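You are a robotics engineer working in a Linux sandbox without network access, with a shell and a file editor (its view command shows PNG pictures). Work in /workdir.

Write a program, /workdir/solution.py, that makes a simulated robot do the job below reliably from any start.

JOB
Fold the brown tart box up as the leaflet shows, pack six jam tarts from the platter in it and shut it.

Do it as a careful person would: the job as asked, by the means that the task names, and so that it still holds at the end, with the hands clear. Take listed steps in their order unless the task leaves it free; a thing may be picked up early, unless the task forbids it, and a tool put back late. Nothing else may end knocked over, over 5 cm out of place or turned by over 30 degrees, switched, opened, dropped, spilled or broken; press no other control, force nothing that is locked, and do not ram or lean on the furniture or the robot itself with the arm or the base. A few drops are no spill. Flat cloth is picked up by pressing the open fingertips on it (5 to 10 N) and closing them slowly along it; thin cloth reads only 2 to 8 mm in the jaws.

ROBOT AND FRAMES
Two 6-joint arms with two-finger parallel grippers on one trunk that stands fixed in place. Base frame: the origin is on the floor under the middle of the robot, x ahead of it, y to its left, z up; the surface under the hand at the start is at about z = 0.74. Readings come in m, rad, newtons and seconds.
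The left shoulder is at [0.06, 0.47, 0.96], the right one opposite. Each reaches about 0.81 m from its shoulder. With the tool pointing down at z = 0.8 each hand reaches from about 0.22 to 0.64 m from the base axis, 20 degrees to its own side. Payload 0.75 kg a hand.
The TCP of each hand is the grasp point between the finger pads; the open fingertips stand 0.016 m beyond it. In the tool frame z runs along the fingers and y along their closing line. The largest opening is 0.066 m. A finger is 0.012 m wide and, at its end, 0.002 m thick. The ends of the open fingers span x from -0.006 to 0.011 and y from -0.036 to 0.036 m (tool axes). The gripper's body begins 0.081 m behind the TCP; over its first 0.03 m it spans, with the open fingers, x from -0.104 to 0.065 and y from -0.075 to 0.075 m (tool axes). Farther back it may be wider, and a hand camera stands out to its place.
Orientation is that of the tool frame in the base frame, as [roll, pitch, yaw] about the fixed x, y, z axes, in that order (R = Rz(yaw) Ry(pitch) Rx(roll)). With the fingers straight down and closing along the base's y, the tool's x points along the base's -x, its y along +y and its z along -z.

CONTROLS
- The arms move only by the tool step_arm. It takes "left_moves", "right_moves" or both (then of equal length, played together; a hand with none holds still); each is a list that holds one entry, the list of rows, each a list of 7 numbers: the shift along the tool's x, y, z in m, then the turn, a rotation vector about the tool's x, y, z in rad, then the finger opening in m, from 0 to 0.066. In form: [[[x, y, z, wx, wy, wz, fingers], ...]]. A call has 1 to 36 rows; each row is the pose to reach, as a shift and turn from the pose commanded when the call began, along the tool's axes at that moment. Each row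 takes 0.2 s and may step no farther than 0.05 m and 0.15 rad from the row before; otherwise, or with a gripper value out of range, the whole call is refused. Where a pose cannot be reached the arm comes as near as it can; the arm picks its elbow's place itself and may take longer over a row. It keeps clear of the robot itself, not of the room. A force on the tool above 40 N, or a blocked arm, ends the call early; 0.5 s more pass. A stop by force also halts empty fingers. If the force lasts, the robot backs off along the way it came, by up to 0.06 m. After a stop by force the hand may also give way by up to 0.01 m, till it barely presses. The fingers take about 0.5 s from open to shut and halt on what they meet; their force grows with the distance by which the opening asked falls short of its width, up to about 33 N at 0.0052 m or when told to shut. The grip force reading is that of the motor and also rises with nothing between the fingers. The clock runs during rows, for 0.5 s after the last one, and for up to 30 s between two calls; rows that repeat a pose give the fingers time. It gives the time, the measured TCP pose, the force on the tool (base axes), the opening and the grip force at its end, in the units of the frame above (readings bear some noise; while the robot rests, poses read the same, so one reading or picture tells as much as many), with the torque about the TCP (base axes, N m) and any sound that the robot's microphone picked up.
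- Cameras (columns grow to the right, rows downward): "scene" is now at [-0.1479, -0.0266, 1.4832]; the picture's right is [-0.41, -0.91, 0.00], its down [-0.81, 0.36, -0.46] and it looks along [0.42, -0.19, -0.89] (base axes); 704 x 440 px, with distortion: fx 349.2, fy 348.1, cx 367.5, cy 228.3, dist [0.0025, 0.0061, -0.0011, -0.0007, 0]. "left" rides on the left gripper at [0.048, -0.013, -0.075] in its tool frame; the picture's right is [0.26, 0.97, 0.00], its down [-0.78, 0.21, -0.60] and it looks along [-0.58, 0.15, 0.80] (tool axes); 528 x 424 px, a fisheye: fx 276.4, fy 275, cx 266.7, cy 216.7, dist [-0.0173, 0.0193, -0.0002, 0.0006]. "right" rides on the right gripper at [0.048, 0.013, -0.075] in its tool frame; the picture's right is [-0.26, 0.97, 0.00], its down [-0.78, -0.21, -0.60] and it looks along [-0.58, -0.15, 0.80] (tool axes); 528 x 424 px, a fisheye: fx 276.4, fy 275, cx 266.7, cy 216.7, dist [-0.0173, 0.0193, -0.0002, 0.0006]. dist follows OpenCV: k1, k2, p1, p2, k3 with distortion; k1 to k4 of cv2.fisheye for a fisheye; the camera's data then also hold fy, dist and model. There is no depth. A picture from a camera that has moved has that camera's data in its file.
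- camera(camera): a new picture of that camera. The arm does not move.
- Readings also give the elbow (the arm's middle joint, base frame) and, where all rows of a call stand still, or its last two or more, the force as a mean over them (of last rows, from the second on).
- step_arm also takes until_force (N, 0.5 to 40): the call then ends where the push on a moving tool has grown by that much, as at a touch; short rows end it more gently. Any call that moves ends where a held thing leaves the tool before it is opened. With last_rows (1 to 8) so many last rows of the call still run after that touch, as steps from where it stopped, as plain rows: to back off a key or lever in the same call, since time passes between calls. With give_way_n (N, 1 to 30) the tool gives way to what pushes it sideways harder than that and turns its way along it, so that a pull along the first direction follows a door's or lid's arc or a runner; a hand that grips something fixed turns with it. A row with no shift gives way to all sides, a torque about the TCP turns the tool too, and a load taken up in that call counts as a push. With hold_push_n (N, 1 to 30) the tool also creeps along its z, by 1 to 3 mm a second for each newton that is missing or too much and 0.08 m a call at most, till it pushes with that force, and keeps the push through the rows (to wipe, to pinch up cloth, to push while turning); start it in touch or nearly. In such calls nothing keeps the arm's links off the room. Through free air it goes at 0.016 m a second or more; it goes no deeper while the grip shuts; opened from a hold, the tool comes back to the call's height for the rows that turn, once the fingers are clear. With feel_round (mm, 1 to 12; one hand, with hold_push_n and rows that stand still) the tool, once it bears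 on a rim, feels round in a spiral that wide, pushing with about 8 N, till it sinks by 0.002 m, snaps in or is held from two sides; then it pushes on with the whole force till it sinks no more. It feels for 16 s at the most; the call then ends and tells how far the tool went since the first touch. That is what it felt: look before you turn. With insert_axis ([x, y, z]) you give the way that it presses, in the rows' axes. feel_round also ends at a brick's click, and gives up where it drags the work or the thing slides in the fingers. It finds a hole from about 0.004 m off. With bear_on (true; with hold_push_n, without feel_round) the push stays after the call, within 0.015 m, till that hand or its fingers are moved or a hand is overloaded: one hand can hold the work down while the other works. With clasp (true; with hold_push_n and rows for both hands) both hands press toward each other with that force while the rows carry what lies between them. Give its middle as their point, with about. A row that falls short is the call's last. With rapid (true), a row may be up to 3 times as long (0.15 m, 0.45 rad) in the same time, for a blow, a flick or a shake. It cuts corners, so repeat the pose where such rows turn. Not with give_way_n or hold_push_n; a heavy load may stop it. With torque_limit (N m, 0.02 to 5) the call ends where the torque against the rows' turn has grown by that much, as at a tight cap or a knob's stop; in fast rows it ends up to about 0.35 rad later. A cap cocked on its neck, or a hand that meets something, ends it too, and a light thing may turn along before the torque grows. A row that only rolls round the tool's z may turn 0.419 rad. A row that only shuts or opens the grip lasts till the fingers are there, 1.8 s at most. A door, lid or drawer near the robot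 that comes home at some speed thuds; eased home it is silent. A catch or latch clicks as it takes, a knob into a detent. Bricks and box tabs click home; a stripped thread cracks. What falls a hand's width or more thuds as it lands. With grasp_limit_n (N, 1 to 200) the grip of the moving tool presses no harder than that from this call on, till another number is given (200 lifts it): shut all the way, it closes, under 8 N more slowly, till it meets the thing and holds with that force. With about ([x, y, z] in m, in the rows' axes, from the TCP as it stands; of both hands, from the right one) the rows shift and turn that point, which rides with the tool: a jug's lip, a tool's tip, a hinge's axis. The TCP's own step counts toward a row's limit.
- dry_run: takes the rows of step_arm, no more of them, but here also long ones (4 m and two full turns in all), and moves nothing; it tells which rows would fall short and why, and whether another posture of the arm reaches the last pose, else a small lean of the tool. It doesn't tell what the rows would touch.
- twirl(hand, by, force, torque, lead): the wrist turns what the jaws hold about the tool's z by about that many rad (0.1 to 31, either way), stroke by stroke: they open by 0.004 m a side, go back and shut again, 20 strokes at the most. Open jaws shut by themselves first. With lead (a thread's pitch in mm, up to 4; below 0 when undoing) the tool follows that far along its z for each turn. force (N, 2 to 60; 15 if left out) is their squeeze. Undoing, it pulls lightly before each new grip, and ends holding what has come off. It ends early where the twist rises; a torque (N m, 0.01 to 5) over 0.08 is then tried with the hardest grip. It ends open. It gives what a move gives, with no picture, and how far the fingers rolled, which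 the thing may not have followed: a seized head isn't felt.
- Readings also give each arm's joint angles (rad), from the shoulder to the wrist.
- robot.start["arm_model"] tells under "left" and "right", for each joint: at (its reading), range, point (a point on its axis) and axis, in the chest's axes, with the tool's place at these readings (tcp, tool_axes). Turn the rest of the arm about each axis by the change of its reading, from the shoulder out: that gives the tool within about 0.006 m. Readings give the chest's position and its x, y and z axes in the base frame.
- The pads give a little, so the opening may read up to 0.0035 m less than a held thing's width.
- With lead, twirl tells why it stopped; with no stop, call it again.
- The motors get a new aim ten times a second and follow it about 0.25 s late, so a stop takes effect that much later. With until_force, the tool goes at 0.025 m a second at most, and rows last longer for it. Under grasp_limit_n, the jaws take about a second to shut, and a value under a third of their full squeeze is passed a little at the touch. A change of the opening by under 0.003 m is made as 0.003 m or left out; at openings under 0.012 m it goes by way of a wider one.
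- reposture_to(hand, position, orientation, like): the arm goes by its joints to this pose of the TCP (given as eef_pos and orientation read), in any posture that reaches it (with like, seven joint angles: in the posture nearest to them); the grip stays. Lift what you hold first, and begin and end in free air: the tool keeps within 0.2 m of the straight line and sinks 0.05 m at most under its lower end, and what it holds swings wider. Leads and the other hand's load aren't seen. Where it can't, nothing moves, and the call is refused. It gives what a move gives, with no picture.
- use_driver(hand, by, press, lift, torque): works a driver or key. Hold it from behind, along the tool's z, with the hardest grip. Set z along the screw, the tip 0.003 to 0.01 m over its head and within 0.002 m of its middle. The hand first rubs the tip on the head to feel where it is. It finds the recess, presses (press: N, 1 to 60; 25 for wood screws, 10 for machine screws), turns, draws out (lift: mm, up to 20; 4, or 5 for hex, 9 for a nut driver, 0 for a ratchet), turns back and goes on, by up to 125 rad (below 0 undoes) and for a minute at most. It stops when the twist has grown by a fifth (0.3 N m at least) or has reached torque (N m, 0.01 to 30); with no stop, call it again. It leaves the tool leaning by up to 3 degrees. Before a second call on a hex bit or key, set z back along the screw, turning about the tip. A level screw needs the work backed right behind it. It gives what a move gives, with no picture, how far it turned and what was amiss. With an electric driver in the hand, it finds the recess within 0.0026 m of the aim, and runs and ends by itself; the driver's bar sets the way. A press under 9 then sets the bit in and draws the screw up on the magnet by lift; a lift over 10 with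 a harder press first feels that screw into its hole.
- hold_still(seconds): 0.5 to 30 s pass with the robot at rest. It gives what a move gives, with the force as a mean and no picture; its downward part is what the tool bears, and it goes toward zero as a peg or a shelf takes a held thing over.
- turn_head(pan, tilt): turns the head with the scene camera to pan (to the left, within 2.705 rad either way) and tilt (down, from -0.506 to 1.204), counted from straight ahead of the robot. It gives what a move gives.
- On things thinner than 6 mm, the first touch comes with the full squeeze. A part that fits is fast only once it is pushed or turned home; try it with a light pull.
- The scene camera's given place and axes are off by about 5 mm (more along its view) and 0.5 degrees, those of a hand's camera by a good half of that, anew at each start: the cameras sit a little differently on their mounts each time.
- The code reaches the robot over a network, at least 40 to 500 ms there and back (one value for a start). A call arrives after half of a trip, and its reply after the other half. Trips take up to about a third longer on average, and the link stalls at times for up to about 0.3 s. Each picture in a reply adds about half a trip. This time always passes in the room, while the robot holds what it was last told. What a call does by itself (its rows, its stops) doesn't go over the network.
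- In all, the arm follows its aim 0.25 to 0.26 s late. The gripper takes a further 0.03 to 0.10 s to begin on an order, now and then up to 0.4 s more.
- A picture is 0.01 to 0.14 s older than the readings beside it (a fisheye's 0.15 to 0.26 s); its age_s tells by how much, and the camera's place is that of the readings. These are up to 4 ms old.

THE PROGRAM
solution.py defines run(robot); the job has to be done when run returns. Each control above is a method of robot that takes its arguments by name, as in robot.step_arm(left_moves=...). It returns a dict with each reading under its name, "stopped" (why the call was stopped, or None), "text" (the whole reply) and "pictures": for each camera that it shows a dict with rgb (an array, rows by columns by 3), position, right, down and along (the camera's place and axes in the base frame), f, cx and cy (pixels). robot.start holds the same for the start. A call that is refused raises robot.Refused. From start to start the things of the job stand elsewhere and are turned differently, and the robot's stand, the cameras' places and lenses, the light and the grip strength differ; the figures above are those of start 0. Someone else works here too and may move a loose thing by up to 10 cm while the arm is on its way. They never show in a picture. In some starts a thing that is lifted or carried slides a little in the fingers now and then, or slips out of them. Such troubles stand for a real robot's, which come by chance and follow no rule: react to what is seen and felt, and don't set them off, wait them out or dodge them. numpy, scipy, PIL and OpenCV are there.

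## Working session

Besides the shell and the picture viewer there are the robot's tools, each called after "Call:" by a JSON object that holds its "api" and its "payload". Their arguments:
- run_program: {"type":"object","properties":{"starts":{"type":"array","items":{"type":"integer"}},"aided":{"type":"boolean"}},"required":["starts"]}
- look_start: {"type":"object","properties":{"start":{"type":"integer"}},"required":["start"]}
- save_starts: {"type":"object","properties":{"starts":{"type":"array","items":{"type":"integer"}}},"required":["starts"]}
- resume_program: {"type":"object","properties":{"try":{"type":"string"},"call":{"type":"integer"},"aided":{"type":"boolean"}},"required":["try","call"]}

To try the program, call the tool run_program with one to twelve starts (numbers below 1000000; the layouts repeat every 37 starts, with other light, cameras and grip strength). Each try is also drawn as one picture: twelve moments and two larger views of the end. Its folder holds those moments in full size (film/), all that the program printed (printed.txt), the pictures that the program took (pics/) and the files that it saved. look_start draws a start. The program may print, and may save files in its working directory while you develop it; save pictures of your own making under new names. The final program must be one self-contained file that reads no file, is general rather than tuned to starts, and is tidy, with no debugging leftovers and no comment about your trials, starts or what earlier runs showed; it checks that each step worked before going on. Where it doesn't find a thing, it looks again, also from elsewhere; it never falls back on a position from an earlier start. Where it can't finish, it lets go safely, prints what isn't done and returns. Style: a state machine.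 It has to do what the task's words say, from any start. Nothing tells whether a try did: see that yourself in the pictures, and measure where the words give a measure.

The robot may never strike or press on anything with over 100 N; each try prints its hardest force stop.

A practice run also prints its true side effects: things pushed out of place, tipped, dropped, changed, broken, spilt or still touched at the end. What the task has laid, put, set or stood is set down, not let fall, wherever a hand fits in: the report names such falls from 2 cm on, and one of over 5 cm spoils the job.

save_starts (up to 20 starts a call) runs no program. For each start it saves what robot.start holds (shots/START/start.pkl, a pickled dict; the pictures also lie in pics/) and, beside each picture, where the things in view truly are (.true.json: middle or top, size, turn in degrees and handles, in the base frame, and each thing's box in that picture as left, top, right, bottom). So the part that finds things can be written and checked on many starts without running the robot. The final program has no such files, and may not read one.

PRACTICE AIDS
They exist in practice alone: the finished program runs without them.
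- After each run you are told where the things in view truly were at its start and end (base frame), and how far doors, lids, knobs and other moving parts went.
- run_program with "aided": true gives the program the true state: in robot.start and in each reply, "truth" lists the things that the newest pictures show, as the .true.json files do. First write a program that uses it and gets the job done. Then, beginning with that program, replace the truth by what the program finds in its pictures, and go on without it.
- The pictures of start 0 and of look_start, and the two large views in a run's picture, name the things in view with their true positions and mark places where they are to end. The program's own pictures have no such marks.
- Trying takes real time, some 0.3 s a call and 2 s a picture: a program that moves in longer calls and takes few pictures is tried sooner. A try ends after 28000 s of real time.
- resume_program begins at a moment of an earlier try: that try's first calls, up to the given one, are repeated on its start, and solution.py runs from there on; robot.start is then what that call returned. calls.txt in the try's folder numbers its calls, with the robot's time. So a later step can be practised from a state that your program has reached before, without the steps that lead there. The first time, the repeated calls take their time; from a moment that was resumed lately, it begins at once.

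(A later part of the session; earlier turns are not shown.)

```bash
cd /workdir; cat dev/ops.py
```

```text
from ex import *
def pinch_outline(seam,length,inset,most):
    width=min(66,length+inset+5)
    return [seam.hold(-inset,z,lean,width) for z,lean in ((70,0),(3.5,-3),(3.5,most/2),(3.5,most))]
def pinch(sc,seam,length,angle,inset,most,squeeze,gap=1.2,late=5):
    w=Work(sc,'right',pinch_outline(seam,length,inset,most))
    span=inset+length*np.cos(angle*DEG)+1.5*np.sin(angle*DEG);wide=min(66,span+5);lean=(gap-3)/wide/DEG
    def pinned(lean,width,grip=None,push=PIN,z=3.5): return seam.hold(-inset,z,lean,width,grip=grip,push=push)
    w.approach(pinned(0,wide,push=0,z=70));w.arrive(pinned(lean,wide,push=0,z=7))
    w.do([pinned(lean,wide,push=0,z=4)]+[pinned(lean,wide)]*3+[pinned(lean,span,span-8)]*6,squeeze);note(w,'grip span %.1f'%span)
    held=w.width
    ok=w.do([pinned(a,held-max(a,0)*.08,held-11) for a in steps(lean,24,3.5)],squeeze);note(w,'24',True);held=w.width;lean=24
    if ok:
        ok=w.do([pinned(a,held-(a-24)*.15,held-12) for a in steps(24,most,4)],late,rest=1);note(w,'top',True);held=w.width;lean=most
    if ok:
        inset=-(w.fingertip(-1)-seam.origin)@seam.out
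        w.do([pinned(a,held,held-9) for a in steps(most,most-20,6)],late);lean=most-20
    w.do([pinned(lean,held+3,push=PIN/2),pinned(lean,held+6,push=0,z=6),pinned(lean,min(66,held+12),push=0,z=15),pinned(lean,min(66,held+12),push=0,z=65)],late,rest=1)
def lift_ear(sc,s):
    n='far' if s>0 else 'near'
    pinch(sc,Seam(s*114,-EAR_Y,-EY),51.4,0,8,38,5);guess(sc,n+' back ear',18,6);sc.check_box('right')
def fold_over(sc,seam,length,angle,most):
    wide=length*np.cos(angle*DEG)+14
    w=Work(sc,'right',[seam.hold(-3,70,0,wide),seam.hold(-3,5,0,wide),seam.on_flap(115,20,3),seam.on_flap(most,15,3)])
    w.approach(seam.hold(-3,70,0,wide));w.arrive(seam.hold(-3,5.5,0,wide))
    edge=length*np.cos(angle*DEG);depth=length*np.sin(angle*DEG)-4;r=length-depth-4
    w.do([seam.hold(-3+1.5*t,5.5+(r-5.5)*t*t,0,wide+(3-wide)*t,grip=max(0,wide+(-3-wide)*t)) for t in np.linspace(0,1,9)[1:]],rest=2);note(w,'clamp r %.1f'%r,True)
    r=w.fingertip()[2]-1.5-7
    w.do([seam.on_flap(a,r,3,grip=0) for a in steps(90,most-6,5)],rest=1);note(w,'most-6',True)
    w.do([seam.on_flap(a,r,3,grip=0) for a in steps(most-6,most,2)],rest=1);note(w,'most',True)
    w.do([seam.on_flap(a,r+5,3,grip=0) for a in steps(most,82,6.5)]+[seam.on_flap(82,r+5,22)]*3+[seam.on_flap(82,75,22)],rest=1)
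def raise_side(sc,s):
    n='far' if s>0 else 'near';e=sc.estimate
    for k in range(3):
        ang=e.angle(n+' side')/DEG
        if ang>29: break
        if ang<8: pinch(sc,Seam(s*SIDE_X,-106,s*EX),41.6,ang,12,38,10)
        else: pinch(sc,Seam(s*SIDE_X,-70,s*EX),43.5,ang,12,40,10)
        guess(sc,n+' side',ang+18,9);guess(sc,n+' back ear',e.angle(n+' back ear')/DEG,5);e.loosen_box(.006,.02);sc.check_box('right');save(sc)
    fold_over(sc,Seam(s*SIDE_X,-98,s*EX),43.5,e.angle(n+' side')/DEG,137)
    guess(sc,n+' side',80,5);guess(sc,n+' back ear',10,7);sc.estimate.loosen_box(.008,.03);sc.check_box('right')

def corner_hold(sx,sy,tip,lean,z=3.5,push=PIN,pin=(30,-30)):
    reach=np.array([-sx*(tip[0]-pin[0]),sy*(tip[1]-pin[1]),0.])
    return Seam(sx*(SIDE_X-pin[0]),sy*(EAR_Y+pin[1]),unit(reach)).hold(0,z,lean,min(66,np.linalg.norm(reach)),push=push)
SWEEP=[((-24,7),4),((-17,16),4),((-9,23),4),((0,27),4),((9,27),4),((17,23),5),((24,16),5),((29,8),6),((32,0),7),((34,-7),8),((35,-13),9),((35,-18),10),((34,-22),11)]
def sweep_ear(sc,sx,sy):
    n=('far' if sx>0 else 'near')+(' front ear' if sy>0 else ' back ear')
    H=[corner_hold(sx,sy,*s) for s in SWEEP]
    w=Work(sc,'right',[corner_hold(sx,sy,*SWEEP[0],z=80)]+H[::3])
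    w.approach(corner_hold(sx,sy,*SWEEP[0],z=80,push=0));w.arrive(corner_hold(sx,sy,*SWEEP[0],z=8,push=0));note(w,'in',True)
    w.do([corner_hold(sx,sy,*SWEEP[0],z=4,push=0),H[0]]+H[:7]);note(w,'mid',True)
    w.do(H[7:],rest=2);note(w,'end',True)
    last=((27,30),5)
    w.do([corner_hold(sx,sy,*s) for s in (((33,-10),9),((31,4),7),((29,18),6),last)]+[corner_hold(sx,sy,*last,push=PIN/2),corner_hold(sx,sy,*last,z=6,push=0),corner_hold(sx,sy,*last,z=80,push=0)],rest=1)
    guess(sc,n,68,8);sc.estimate.loosen_box(.005,.02);sc.check_box('right')

def pin_hold(y=-25,lean=0,z=3.5,push=PIN,x=0,width=60):
    return Hold((x,y,z),rot(lean*DEG*EX)@-EZ,EX,width,push=push)
def drag(sc,xy,yaw):
    e=sc.estimate;f=sc.frame;shift=np.r_[(np.array(xy)-e.origin[:2]),0]@f[1]/MM;turn=wrap(yaw-e.yaw)
    n=int(max(np.linalg.norm(shift)/15,abs(turn)/.06))+1
    H=[pin_hold(0).swung((0,0,0),turn*t*EZ).moved(shift*t) for t in np.linspace(0,1,n+1)]
    w=Work(sc,'right',[H[0].moved(80*EZ),H[0],H[-1]])
    w.approach(H[0].moved(80*EZ).pushing(0),look=False)
    w.do([H[0].moved(8*EZ).pushing(0),H[0].moved(1*EZ).pushing(0),H[0]]+[h.pushing(np.r_[unit(shift)[:2]*7,-21]) for h in H+H[-1:]]+[H[-1].pushing(PIN/2),H[-1].moved(5*EZ).pushing(0),H[-1].moved(110*EZ).pushing(0)],rest=2)
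    e.put_box(xy,yaw,.008,.03);sc.check_box('right')
def side_hold(sc,s,y,lean,width,r=17,**o):
    a=sc.estimate.angle(('far' if s>0 else 'near')+' side');up=np.cos(a)*s*EX+np.sin(a)*EZ
    return Hold(np.array([s*SIDE_X,y,1.5])+r*up,-(np.cos(lean*DEG)*up+np.sin(lean*DEG)*EY),cross(up,EY),width,**o)
def pitch(sc,s,end,most,push=16,lean=-15):
    y=end*76;piv=(0,FRONT_Y if end>0 else BACK_Y,1.5)
    shut=side_hold(sc,s,y,end*lean,3,grip=0);op=side_hold(sc,s,y,end*lean,24)
    def at(a): return shut.swung(piv,-end*a*DEG*EX).pushing(push*min(1,a/15))
    w=Work(sc,'right',[op.drawn_back(70),op,at(most/2),at(most)])
    w.approach(op.drawn_back(70));w.do([op]+[shut]*4,rest=1);note(w,'grip',True)
    w.do([at(a) for a in steps(0,most/2,5)],rest=1);note(w,'half','scene')
    w.do([at(a) for a in steps(most/2,most,5)],rest=1);note(w,'most','scene')
    w.do([at(a) for a in steps(most,0,6)]+[op]*3+[op.drawn_back(70)],rest=2)
    guess(sc,'front' if end>0 else 'back',25,10);sc.estimate.loosen_box(.008,.03);sc.check_box('right')

def roll_hold(u,z,out,width,grip=None,x=-40,side=15,push=0):
    """The left hand's inner pad end at u beyond the front crease."""
    along=-unit(np.array([-np.tan(side*DEG),np.tan(out*DEG),1]))
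    return Hold((x,FRONT_Y+u,z+1.5),along,rot(-out*DEG*EX)@EY,width,finger=-1,grip=grip,push=push)
def table(rows,size=12):
    rows=np.array(rows,float);out=[rows[0]]
    for a,b in zip(rows,rows[1:]):
        n=int(np.ceil(np.hypot(*(b-a)[:2])/size));out+=[a+(b-a)*k/n for k in range(1,n+1)]
    return out
RAISE=[(82,45,20,0),(64,48,20,0),(26,70,18,8),(-7,72,14,24)]
ROLL=[(-7,72,14,24),(-28,58,10,36),(-32,41,6,42),(-27,26,6,34),(-18,17,6,23)]
def pin_floor(sc):
    pin=pin_hold(-42,22,x=-5,z=4.5)
    r=Work(sc,'right',[pin.moved(80*EZ),pin])
    r.approach(pin.moved(70*EZ).pushing(0),look=False)
    r.do([pin.moved(8*EZ).pushing(0),pin.moved(EZ).pushing(0),pin,pin,pin],rest=1);note(r,'pin');return r,pin
def unpin(r,pin): r.do([pin.pushing(PIN/2),pin.moved(5*EZ).pushing(0),pin.moved(110*EZ).pushing(0)],rest=1)
def roll_front(sc):
    e=sc.estimate;rig=sc.rig
    r,pin=pin_floor(sc)
    w=Work(sc,'left',[roll_hold(95,110,20,0)]+[roll_hold(*k) for k in RAISE+ROLL])
    w.approach(roll_hold(95,110,20,0));w.arrive(roll_hold(*RAISE[0]));note(w,'start',True)
    w.do([roll_hold(*k) for k in table(RAISE)],rest=1);note(w,'raised',True)
    T=table(ROLL,8)
    w.do([roll_hold(*k) for k in T[:5]],rest=1);note(w,'over',True)
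    w.do([roll_hold(*k) for k in T[5:8]],rest=1);note(w,'level',True)
    w.do([roll_hold(*k) for k in T[8:]],rest=1);note(w,'down',True)
    w.do([roll_hold(-12,15,6,16,10)]+[roll_hold(-8.3,14,6,9.8,0)]*4,rest=1);note(w,'squeeze',True)
    w.do([roll_hold(-8.3,14,a,9.8,0) for a in (3,0)],rest=1);note(w,'lean',True)
    w.do([roll_hold(-20,14,6,30)]*3+[roll_hold(-20,110,6,30)],rest=2)
    for k in ('front','top','inner'): guess(sc,k,90,3)
    note(w,'free',True);unpin(r,pin);note(w,'scene','scene');save(sc)

def press_over(sc,seam,length,most,hand='right'):
    inset=length-3
    tip=seam.toward(most)*(.66*length)+1.5*seam.toward(most-90)+inset*seam.out-1.5*EZ
    w1=np.linalg.norm(tip);l1=np.arctan2(tip[2],tip@seam.out)/DEG;w0=min(66,inset+25);wm=inset*1.22
    def pinned(lean,width,grip=None,push=PIN,z=3.5): return seam.hold(-inset,z,lean,width,grip=grip,push=push)
    w=Work(sc,hand,[pinned(0,w0,z=75),pinned(0,w0),pinned(l1,wm),pinned(l1,w1)])
    w.approach(pinned(0,w0,push=0,z=75),look=False);w.arrive(pinned(0,w0,push=0,z=8))
    lean_in=[pinned(l1*t,w0+(wm-w0)*t) for t in np.linspace(0,1,7)]
    w.do([pinned(0,w0,push=0,z=4),lean_in[0]]+lean_in);note(w,'leant',True)
    w.do([pinned(l1,a,a-1.5) for a in steps(wm,w1,4)],rest=2);note(w,'pressed %.1f %.1f'%(l1,w1),True)
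    w.do([pinned(l1,a) for a in steps(w1,wm,8)]+lean_in[::-1]+[pinned(0,w0,push=PIN/2),pinned(0,w0,push=0,z=6),pinned(0,w0,push=0,z=90)],rest=2)

def chain_hold(t1,t2,t3,out,force,rho=33,lead=0,x=-53,width=None,grip=None):
    d=lambda a: np.array([np.cos(a*DEG),np.sin(a*DEG)])
    tot=t1+t2+t3;P=43*d(t1)+6.8*d(t1+t2)+rho*d(tot)+(1.5+lead)*d(tot-90)
    P[0]+=3*np.clip((180-tot)/50,0,1)
    if width is None: width=np.clip(6-P[0],0,66)
    n=d(tot+90)*force
    return roll_hold(P[0],P[1],out,width,grip,x=x,push=np.array([0,n[0],n[1]]))
def blend(rows,size=9):
    rows=np.array(rows,float);out=[rows[0]]
    for a,b in zip(rows,rows[1:]):
        n=int(np.ceil(abs((b-a)[:3].sum())/size));out+=[a+(b-a)*k/n for k in range(1,n+1)]
    return out
def roll2(sc):
    e=sc.estimate;rig=sc.rig
    r,pin=pin_floor(sc)
    t=[e.angle(k)/DEG for k in ('front','top','inner')]
    K=[(*t,16,0),(72,42,5,14,2),(85,52,8,12,4),(88,70,12,9,7),(90,75,30,6,10),(90,80,55,6,10),(90,85,75,6,8)]
    first=chain_hold(*K[0],lead=10)
    w=Work(sc,'left',[first.moved(50*EZ)]+[chain_hold(*k) for k in K])
    w.approach(first.moved(50*EZ));w.arrive(first);note(w,'start',True)
    w.do([chain_hold(*k) for k in blend(K[:3])],rest=1);note(w,'145',True)
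    for i in (2,3,4,5):
        w.do([chain_hold(*k) for k in blend(K[i:i+2])],rest=1);note(w,'%d'%sum(K[i+1][:3]),True)
    w.do([roll_hold(-12,13,6,16,10,x=-53)]+[roll_hold(-8.3,12,6,9.8,0,x=-53)]*4,rest=1);note(w,'squeeze',True)
    w.do([roll_hold(-8.3,12,a,9.8,0,x=-53) for a in (3,0)],rest=1);note(w,'lean',True)
    w.do([roll_hold(-20,14,6,30,x=-53)]*3+[roll_hold(-20,110,6,30,x=-53)],rest=2)
    for k in ('front','top','inner'): guess(sc,k,90,3)
    note(w,'free',True);unpin(r,pin);note(w,'scene','scene');save(sc)

def curl(sc,x=-15,out=20,most=143,low=3,hand='right'):
    f=sc.estimate.angle('front')/DEG;seam=Seam(x,FRONT_Y,EY);length=41.3
    c=seam.point(0,1.5)+49.8*seam.toward(f)
    tip=c+4*seam.toward(f)+3.5*seam.toward(f+90);rel=f+out
    wide=(length-4)*np.cos(rel*DEG)+5*np.sin(rel*DEG)+9
    def grip(angle,crease,r,width,**o): return Hold(crease+r*seam.toward(angle),-seam.toward(angle),seam.toward(angle-90),width,**o)
    first=Hold(tip,-seam.toward(90-out),seam.toward(-out),wide,finger=-1)
    r=length-(length-4)*np.sin(rel*DEG)-2
    down=seam.point(49.8,low-1.5)
    w=Work(sc,hand,[first.drawn_back(50),first,grip(90,c,r,3),grip(most,down,r,3)])
    w.approach(first.drawn_back(50));w.arrive(first);note(w,'start r %.1f'%r,True)
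    end=c+r*seam.toward(90-out)
    w.do([Hold(tip+(end-1.5*seam.toward(-out)-tip)*t*t,-seam.toward(90-out),seam.toward(-out),wide+(3-wide)*t,finger=-1,grip=max(0,wide+(-3-wide)*t)) for t in np.linspace(0,1,8)[1:]],rest=2);note(w,'clamp',True)
    w.do([grip(90-out+(10+out)*t,c+(down-c)*t,r,3,grip=0,push=12*t) for t in np.linspace(0,1,7)[1:]],rest=1);note(w,'100',True)
    w.do([grip(a,down,r,3,grip=0,push=12) for a in steps(100,most,5)],rest=1);note(w,'most',True)
    up=seam.point(46,14)
    w.do([grip(most+(105-most)*t,down+(up-down)*t*t,r,3,grip=0) for t in np.linspace(0,1,7)[1:]]+[grip(105,up,r,22)]*3+[grip(105,up,80,22)],rest=1)
    guess(sc,'front',15,5);guess(sc,'top',15,12);guess(sc,'inner',70,12);sc.estimate.loosen_box(.008,.03);sc.check_box(hand)

def d2(a): return np.array([np.cos(a*DEG),np.sin(a*DEG)])
def straddle(P,out,width,finger,force=(0,0),x=-53,grip=None):
    side=np.interp(out,(5,30),(28,5))
    closing=rot(-out*DEG*EX)@EY
    along=-(np.cos(side*DEG)*(rot(-out*DEG*EX)@EZ)-np.sin(side*DEG)*EX)
    return Hold((x,FRONT_Y+P[0],P[1]+1.5),along,closing,width,finger=finger,grip=grip,push=np.array([0,*force],float))
def lift_hold(f,out=30,width=66,gap=0,force=3):
    P=np.interp(f,(14,60,88),(46,42,40))*d2(f-np.interp(f,(14,60),(7,2.2)))+[gap,0]
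    return straddle(P,out,width,1,force*d2(f+90))
def tuck_hold(t1,t2,t3,out,force,rho=33,lead=0,grip=None):
    tot=t1+t2+t3;P=43*d2(t1)+6.8*d2(t1+t2)+rho*d2(tot)+(1.5+lead)*d2(tot-90)
    P[0]+=2*np.clip((180-tot)/20,0,1)
    n=d2(t1-90);w=(2-P@n)/(d2(-out)@n)
    return straddle(P,out,w,-1,force*d2(tot+90),grip=grip)
def roll3(sc):
    e=sc.estimate;rig=sc.rig
    f,t2,t3=[e.angle(k)/DEG for k in ('front','top','inner')]
    K=[(86,t2+2,t3+2,32,0),(86,20,76,22,5),(87,45,80,14,7),(88,70,82,8,7),(90,85,88,5,5)]
    first=lift_hold(f,gap=14,force=0)
    L=[lift_hold(a) for a in steps(f,86,7)]
    plan=[first.moved(70*EZ),first]+L[::3]+[tuck_hold(*k) for k in K]
    r,pin=pin_floor(sc)
    why('left',plan,sc.frame,sc.obstacles+[TABLE],sc.other_arm('left'))
    w=Work(sc,'left',plan)
    w.approach(first.moved(70*EZ));w.arrive(first);note(w,'start',True)
    w.do([lift_hold(f)]+L,rest=1);note(w,'raised',True)
    w.do([lift_hold(86,36,66),lift_hold(86,38,52),lift_hold(86,38,41),tuck_hold(*K[0])],rest=1);note(w,'land',True)
    for i in range(4):
        w.do([tuck_hold(*k) for k in blend(K[i:i+2],7)[1:]],rest=1);note(w,'%d'%sum(K[i+1][:3]),True)
    w.do([straddle((-8.3,11),3,9.8,-1,grip=0)]*4,rest=1);note(w,'squeeze',True)
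    w.do([straddle((-20,14),6,30,-1)]*3+[straddle((-20,110),6,30,-1)],rest=2)
    note(w,'free',True);unpin(r,pin);note(w,'scene','scene');save(sc)

def notch_hold(t1,t2,t3,rho,out,force,width,lead=0):
    tot=t1+t2+t3;P=43*d2(t1)+6.8*d2(t1+t2)+rho*d2(tot)+(1.5+lead)*d2(tot-90)
    P[0]+=2*np.clip((180-tot)/20,0,1)
    return straddle(P,out,width,-1,force*d2(min(tot+90,max(tot+60,270))))
def roll4(sc):
    e=sc.estimate;rig=sc.rig
    f,t2,t3=[e.angle(k)/DEG for k in ('front','top','inner')]
    K=[(f,t2,t3,15,25,0,17),(60,1,78,15,25,3,17),(76,2,88,16,25,4,18),(87,3,95,18,22,5,21),(88,8,105,26,16,8,30),(88,25,108,30,12,9,29),(89,55,100,32,7,9,23),(90,85,88,33,5,7,14)]
    first=notch_hold(*K[0],lead=12)
    plan=[first.moved(50*EZ),first]+[notch_hold(*k) for k in K]
    r,pin=pin_floor(sc)
    w=Work(sc,'left',plan)
    w.approach(first.moved(50*EZ));w.arrive(first);note(w,'start',True)
    w.do([notch_hold(*k) for k in blend(K[:3],8)],10,rest=1);note(w,'166',True)
    for i in range(2,7):
        w.do([notch_hold(*k) for k in blend(K[i:i+2],6)[1:]],10,rest=1);note(w,'%d'%sum(K[i+1][:3]),True)
    w.do([straddle((-8.3,11),3,9.8,-1,grip=0)]*4,rest=1);note(w,'squeeze',True)
    w.do([straddle((-20,14),6,30,-1)]*3,rest=2);note(w,'open',True)
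    w.do([straddle((-20,110),6,30,-1)],rest=2)
    note(w,'free',True);unpin(r,pin);note(w,'scene','scene');save(sc)

def flatten(sc,seam,length,angle,most,hand='right',lean=42,depth=12):
    r=length-depth
    def tip(a,width,push=0,lean=lean):
        return Hold(seam.point(0,1.5)+r*seam.toward(a)+1.5*seam.toward(a-90),-seam.toward(90+lean),seam.toward(lean),width,finger=1,push=push)
    down=np.array([0,0,-1.])
    w=Work(sc,hand,[seam.on_flap(angle,r+50,22),seam.on_flap(angle,r,22),seam.on_flap(90+lean,r,3),tip(most,11)])
    w.approach(seam.on_flap(angle,r+50,22));w.arrive(seam.on_flap(angle,r,22))
    w.do([seam.on_flap(angle,r,3,grip=0)]*4,rest=1);note(w,'grip',True)
    w.do([seam.on_flap(a,r,3,grip=0,push=down*np.interp(a,(90,120),(2,8))) for a in steps(angle,90+lean,6)],rest=1);note(w,'leant',True)
    w.do([tip(a,np.interp(a,(90+lean,140,most),(6,8,11)),down*7) for a in steps(90+lean,most,4)],rest=2);note(w,'pressed',True)
    w.do([tip(a,12) for a in steps(most,90+lean,9)]+[seam.on_flap(a,r+2,np.interp(a,(90,90+lean),(24,12))) for a in steps(90+lean,90,7)]+[seam.on_flap(90,r+55,24)],rest=1)

def stick_hold(t1,t2,t3,out,force,rho=30,lead=0,gap=0.5):
    tot=t1+t2+t3;P=43*d2(t1)+6.8*d2(t1+t2)+rho*d2(tot)+(1.5+lead)*d2(tot-90)
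    P[0]+=2*np.clip((180-tot)/20,0,1)
    n=d2(t1-90);w=min(36,(1.5+gap-P@n)/(d2(-out)@n)) if t1>55 else 30
    return straddle(P,out,w,-1,force*d2(min(tot+90,max(tot+60,270))))
def roll5(sc):
    e=sc.estimate;rig=sc.rig
    f,t2,t3=[e.angle(k)/DEG for k in ('front','top','inner')]
    K=[(f,t2,t3,36,0),(60,1,84,36,2),(74,1,90,32,3),(83,1,94,24,4),(84,3,112,18,7),(86,22,112,13,9),(88,50,104,8,9),(90,85,88,5,7)]
    first=stick_hold(*K[0],lead=12)
    plan=[first.moved(50*EZ),first]+[stick_hold(*k) for k in K]
    r,pin=pin_floor(sc)
    w=Work(sc,'left',plan)
    w.approach(first.moved(50*EZ));w.arrive(first);note(w,'start',True)
    w.do([stick_hold(*k) for k in blend(K[:3],8)],10,rest=1);note(w,'165',True)
    for i in range(2,7):
        w.do([stick_hold(*k) for k in blend(K[i:i+2],6)[1:]],10,rest=1);note(w,'%d'%sum(K[i+1][:3]),True)
    w.do([straddle((-8.3,13),3,9.8,-1,grip=0)]*4,rest=1);note(w,'squeeze',True)
    w.do([straddle((-20,14),6,30,-1)]*3,rest=2);note(w,'open',True)
    w.do([straddle((-20,110),6,30,-1)],rest=2)
    note(w,'free',True);unpin(r,pin);note(w,'scene','scene');save(sc)

def wall_hold(x,y,z,lean,width,**o):
    return Hold((x,y,z),rot(lean*DEG*EX)@-EZ,EX,width,**o)
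def hold_side(sc,y=-35,lean=18,s=-1):
    op=wall_hold(s*(SIDE_X+6),y,14,lean,32);up=wall_hold(s*SIDE_X,y,14,lean,3,grip=0)
    r=Work(sc,'right',[op.drawn_back(70),op,up])
    r.approach(op.drawn_back(70),look=False);r.do([op,wall_hold(s*(SIDE_X+3),y,14,lean,14),up,up,up,up,up.pushing(27),up.pushing(27)],rest=1);note(r,'held',True)
    guess(sc,'near side' if s<0 else 'far side',90,2)
    return r,up,op
def let_side_go(r,up,op):
    r.do([up]+[op]*3+[op.drawn_back(70)],rest=1)
def raise_hold(f,out,width,r=43.5,force=3,gap=0,x=-53):
    return straddle(r*d2(f)+(1.5+gap)*d2(f-90),out,width,1,force*d2(f+90),x=x)
def roll6(sc):
    e=sc.estimate;rig=sc.rig
    f,t2,t3=[e.angle(k)/DEG for k in ('front','top','inner')]
    K=[(90,1,72,32,1),(90,1,90,22,4),(90,3,112,16,7),(90,22,112,12,9),(90,50,104,8,9),(90,85,88,5,7)]
    R=[raise_hold(a,np.interp(a,(50,92),(42,37)),33) for a in steps(f,93,7)]
    first=raise_hold(f,42,33,force=0).moved((0,24,10))
    plan=[first.moved(50*EZ),first]+R[::3]+[stick_hold(*k) for k in K]
    held=hold_side(sc)
    why('left',plan,sc.frame,sc.obstacles+[TABLE],sc.other_arm('left'))
    w=Work(sc,'left',plan)
    w.approach(first.moved(50*EZ));w.arrive(first);note(w,'start',True)
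    w.do([raise_hold(f,42,33,force=0).moved((0,12,4))]+R[:3],10,rest=1);note(w,'66',True)
    w.do(R[3:],10,rest=1);note(w,'raised',True)
    for i in range(5):
        w.do([stick_hold(*k) for k in blend(K[i:i+2],6)[i>0:]],10,rest=1);note(w,'%d'%sum(K[i+1][:3]),True)
    w.do([straddle((-8.3,13),3,9.8,-1,grip=0)]*4,rest=1);note(w,'squeeze',True)
    w.do([straddle((-20,14),6,30,-1)]*3,rest=2);note(w,'open',True)
    w.do([straddle((-20,110),6,30,-1)],rest=2)
    note(w,'free',True);let_side_go(*held);note(w,'scene','scene');save(sc)

def roof_hold(t2,t3,out,force,slack,rho=30,x=-53):
    tot=90+t2+t3;P=np.array([0,43.])+6.8*d2(90+t2)+rho*d2(tot)+1.5*d2(tot-90)
    w=(1.5+slack-P[0])/np.cos(out*DEG)
    return straddle(P,out,w,-1,(0,-force),x=x)
def roll7(sc):
    e=sc.estimate;rig=sc.rig
    f,t2,t3=[e.angle(k)/DEG for k in ('front','top','inner')]
    K=[(1,68,38,2,2),(2,90,34,5,3),(10,115,24,8,4),(25,125,14,9,4),(60,112,5,9,2),(85,95,2,9,0)]
    R=[raise_hold(a,np.interp(a,(50,90),(42,38)),40,r=np.interp(a,(50,90),(43.5,39))) for a in steps(f,88,7)]
    first=raise_hold(f,42,40,force=0).moved((0,24,10))
    plan=[first.moved(50*EZ),first]+R[::3]+[roof_hold(*k) for k in K]
    held=hold_side(sc)
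    w=Work(sc,'left',plan)
    w.approach(first.moved(50*EZ));w.arrive(first);note(w,'start',True)
    w.do([raise_hold(f,42,40,force=0).moved((0,12,4))]+R,10,rest=1);note(w,'raised',True);save(sc)
    for i in range(5):
        k0,k1=np.array(K[i],float),np.array(K[i+1],float)
        w.do([roof_hold(*(k0+(k1-k0)*t)) for t in np.linspace(0,1,5)[1:]],rest=1);note(w,'%d'%(90+sum(K[i+1][:2])),True)
    w.do([straddle((-8.3,13),2,9.8,-1,(0,-9),grip=0)]*4,rest=1);note(w,'squeeze',True)
    w.do([straddle((-8.3,10),2,9.8,-1,(0,-20),grip=0)]*2,rest=1);note(w,'press',True)
    w.do([straddle((-18,14),2,30,-1)]*3,rest=2);note(w,'open',True)
    w.do([straddle((-18,110),6,30,-1)],rest=2)
    note(w,'free',True);let_side_go(*held);note(w,'scene','scene');save(sc)

def compass_hold(u,z,out,width,force,squeeze=0,x=-53):
    return straddle((u,z),out,width,1,(-force[0],-force[1]),x=x,grip=None if not squeeze else 0)
def mix(a,b,n): return [np.array(a,float)+(np.array(b,float)-np.array(a,float))*t for t in np.linspace(0,1,n+1)[1:]]
def C(k,squeeze=0): return compass_hold(*k[:4],k[4:6],squeeze)
def top_hold(z,push=0,x=75,u=-5,lean=14,side=15,twist=60):
    along=-unit(np.array([np.tan(side*DEG),-np.tan(lean*DEG),1]))
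    return Hold((x,FRONT_Y+u,z),along,rot_z(twist*DEG)@EY,17,push=push)
```

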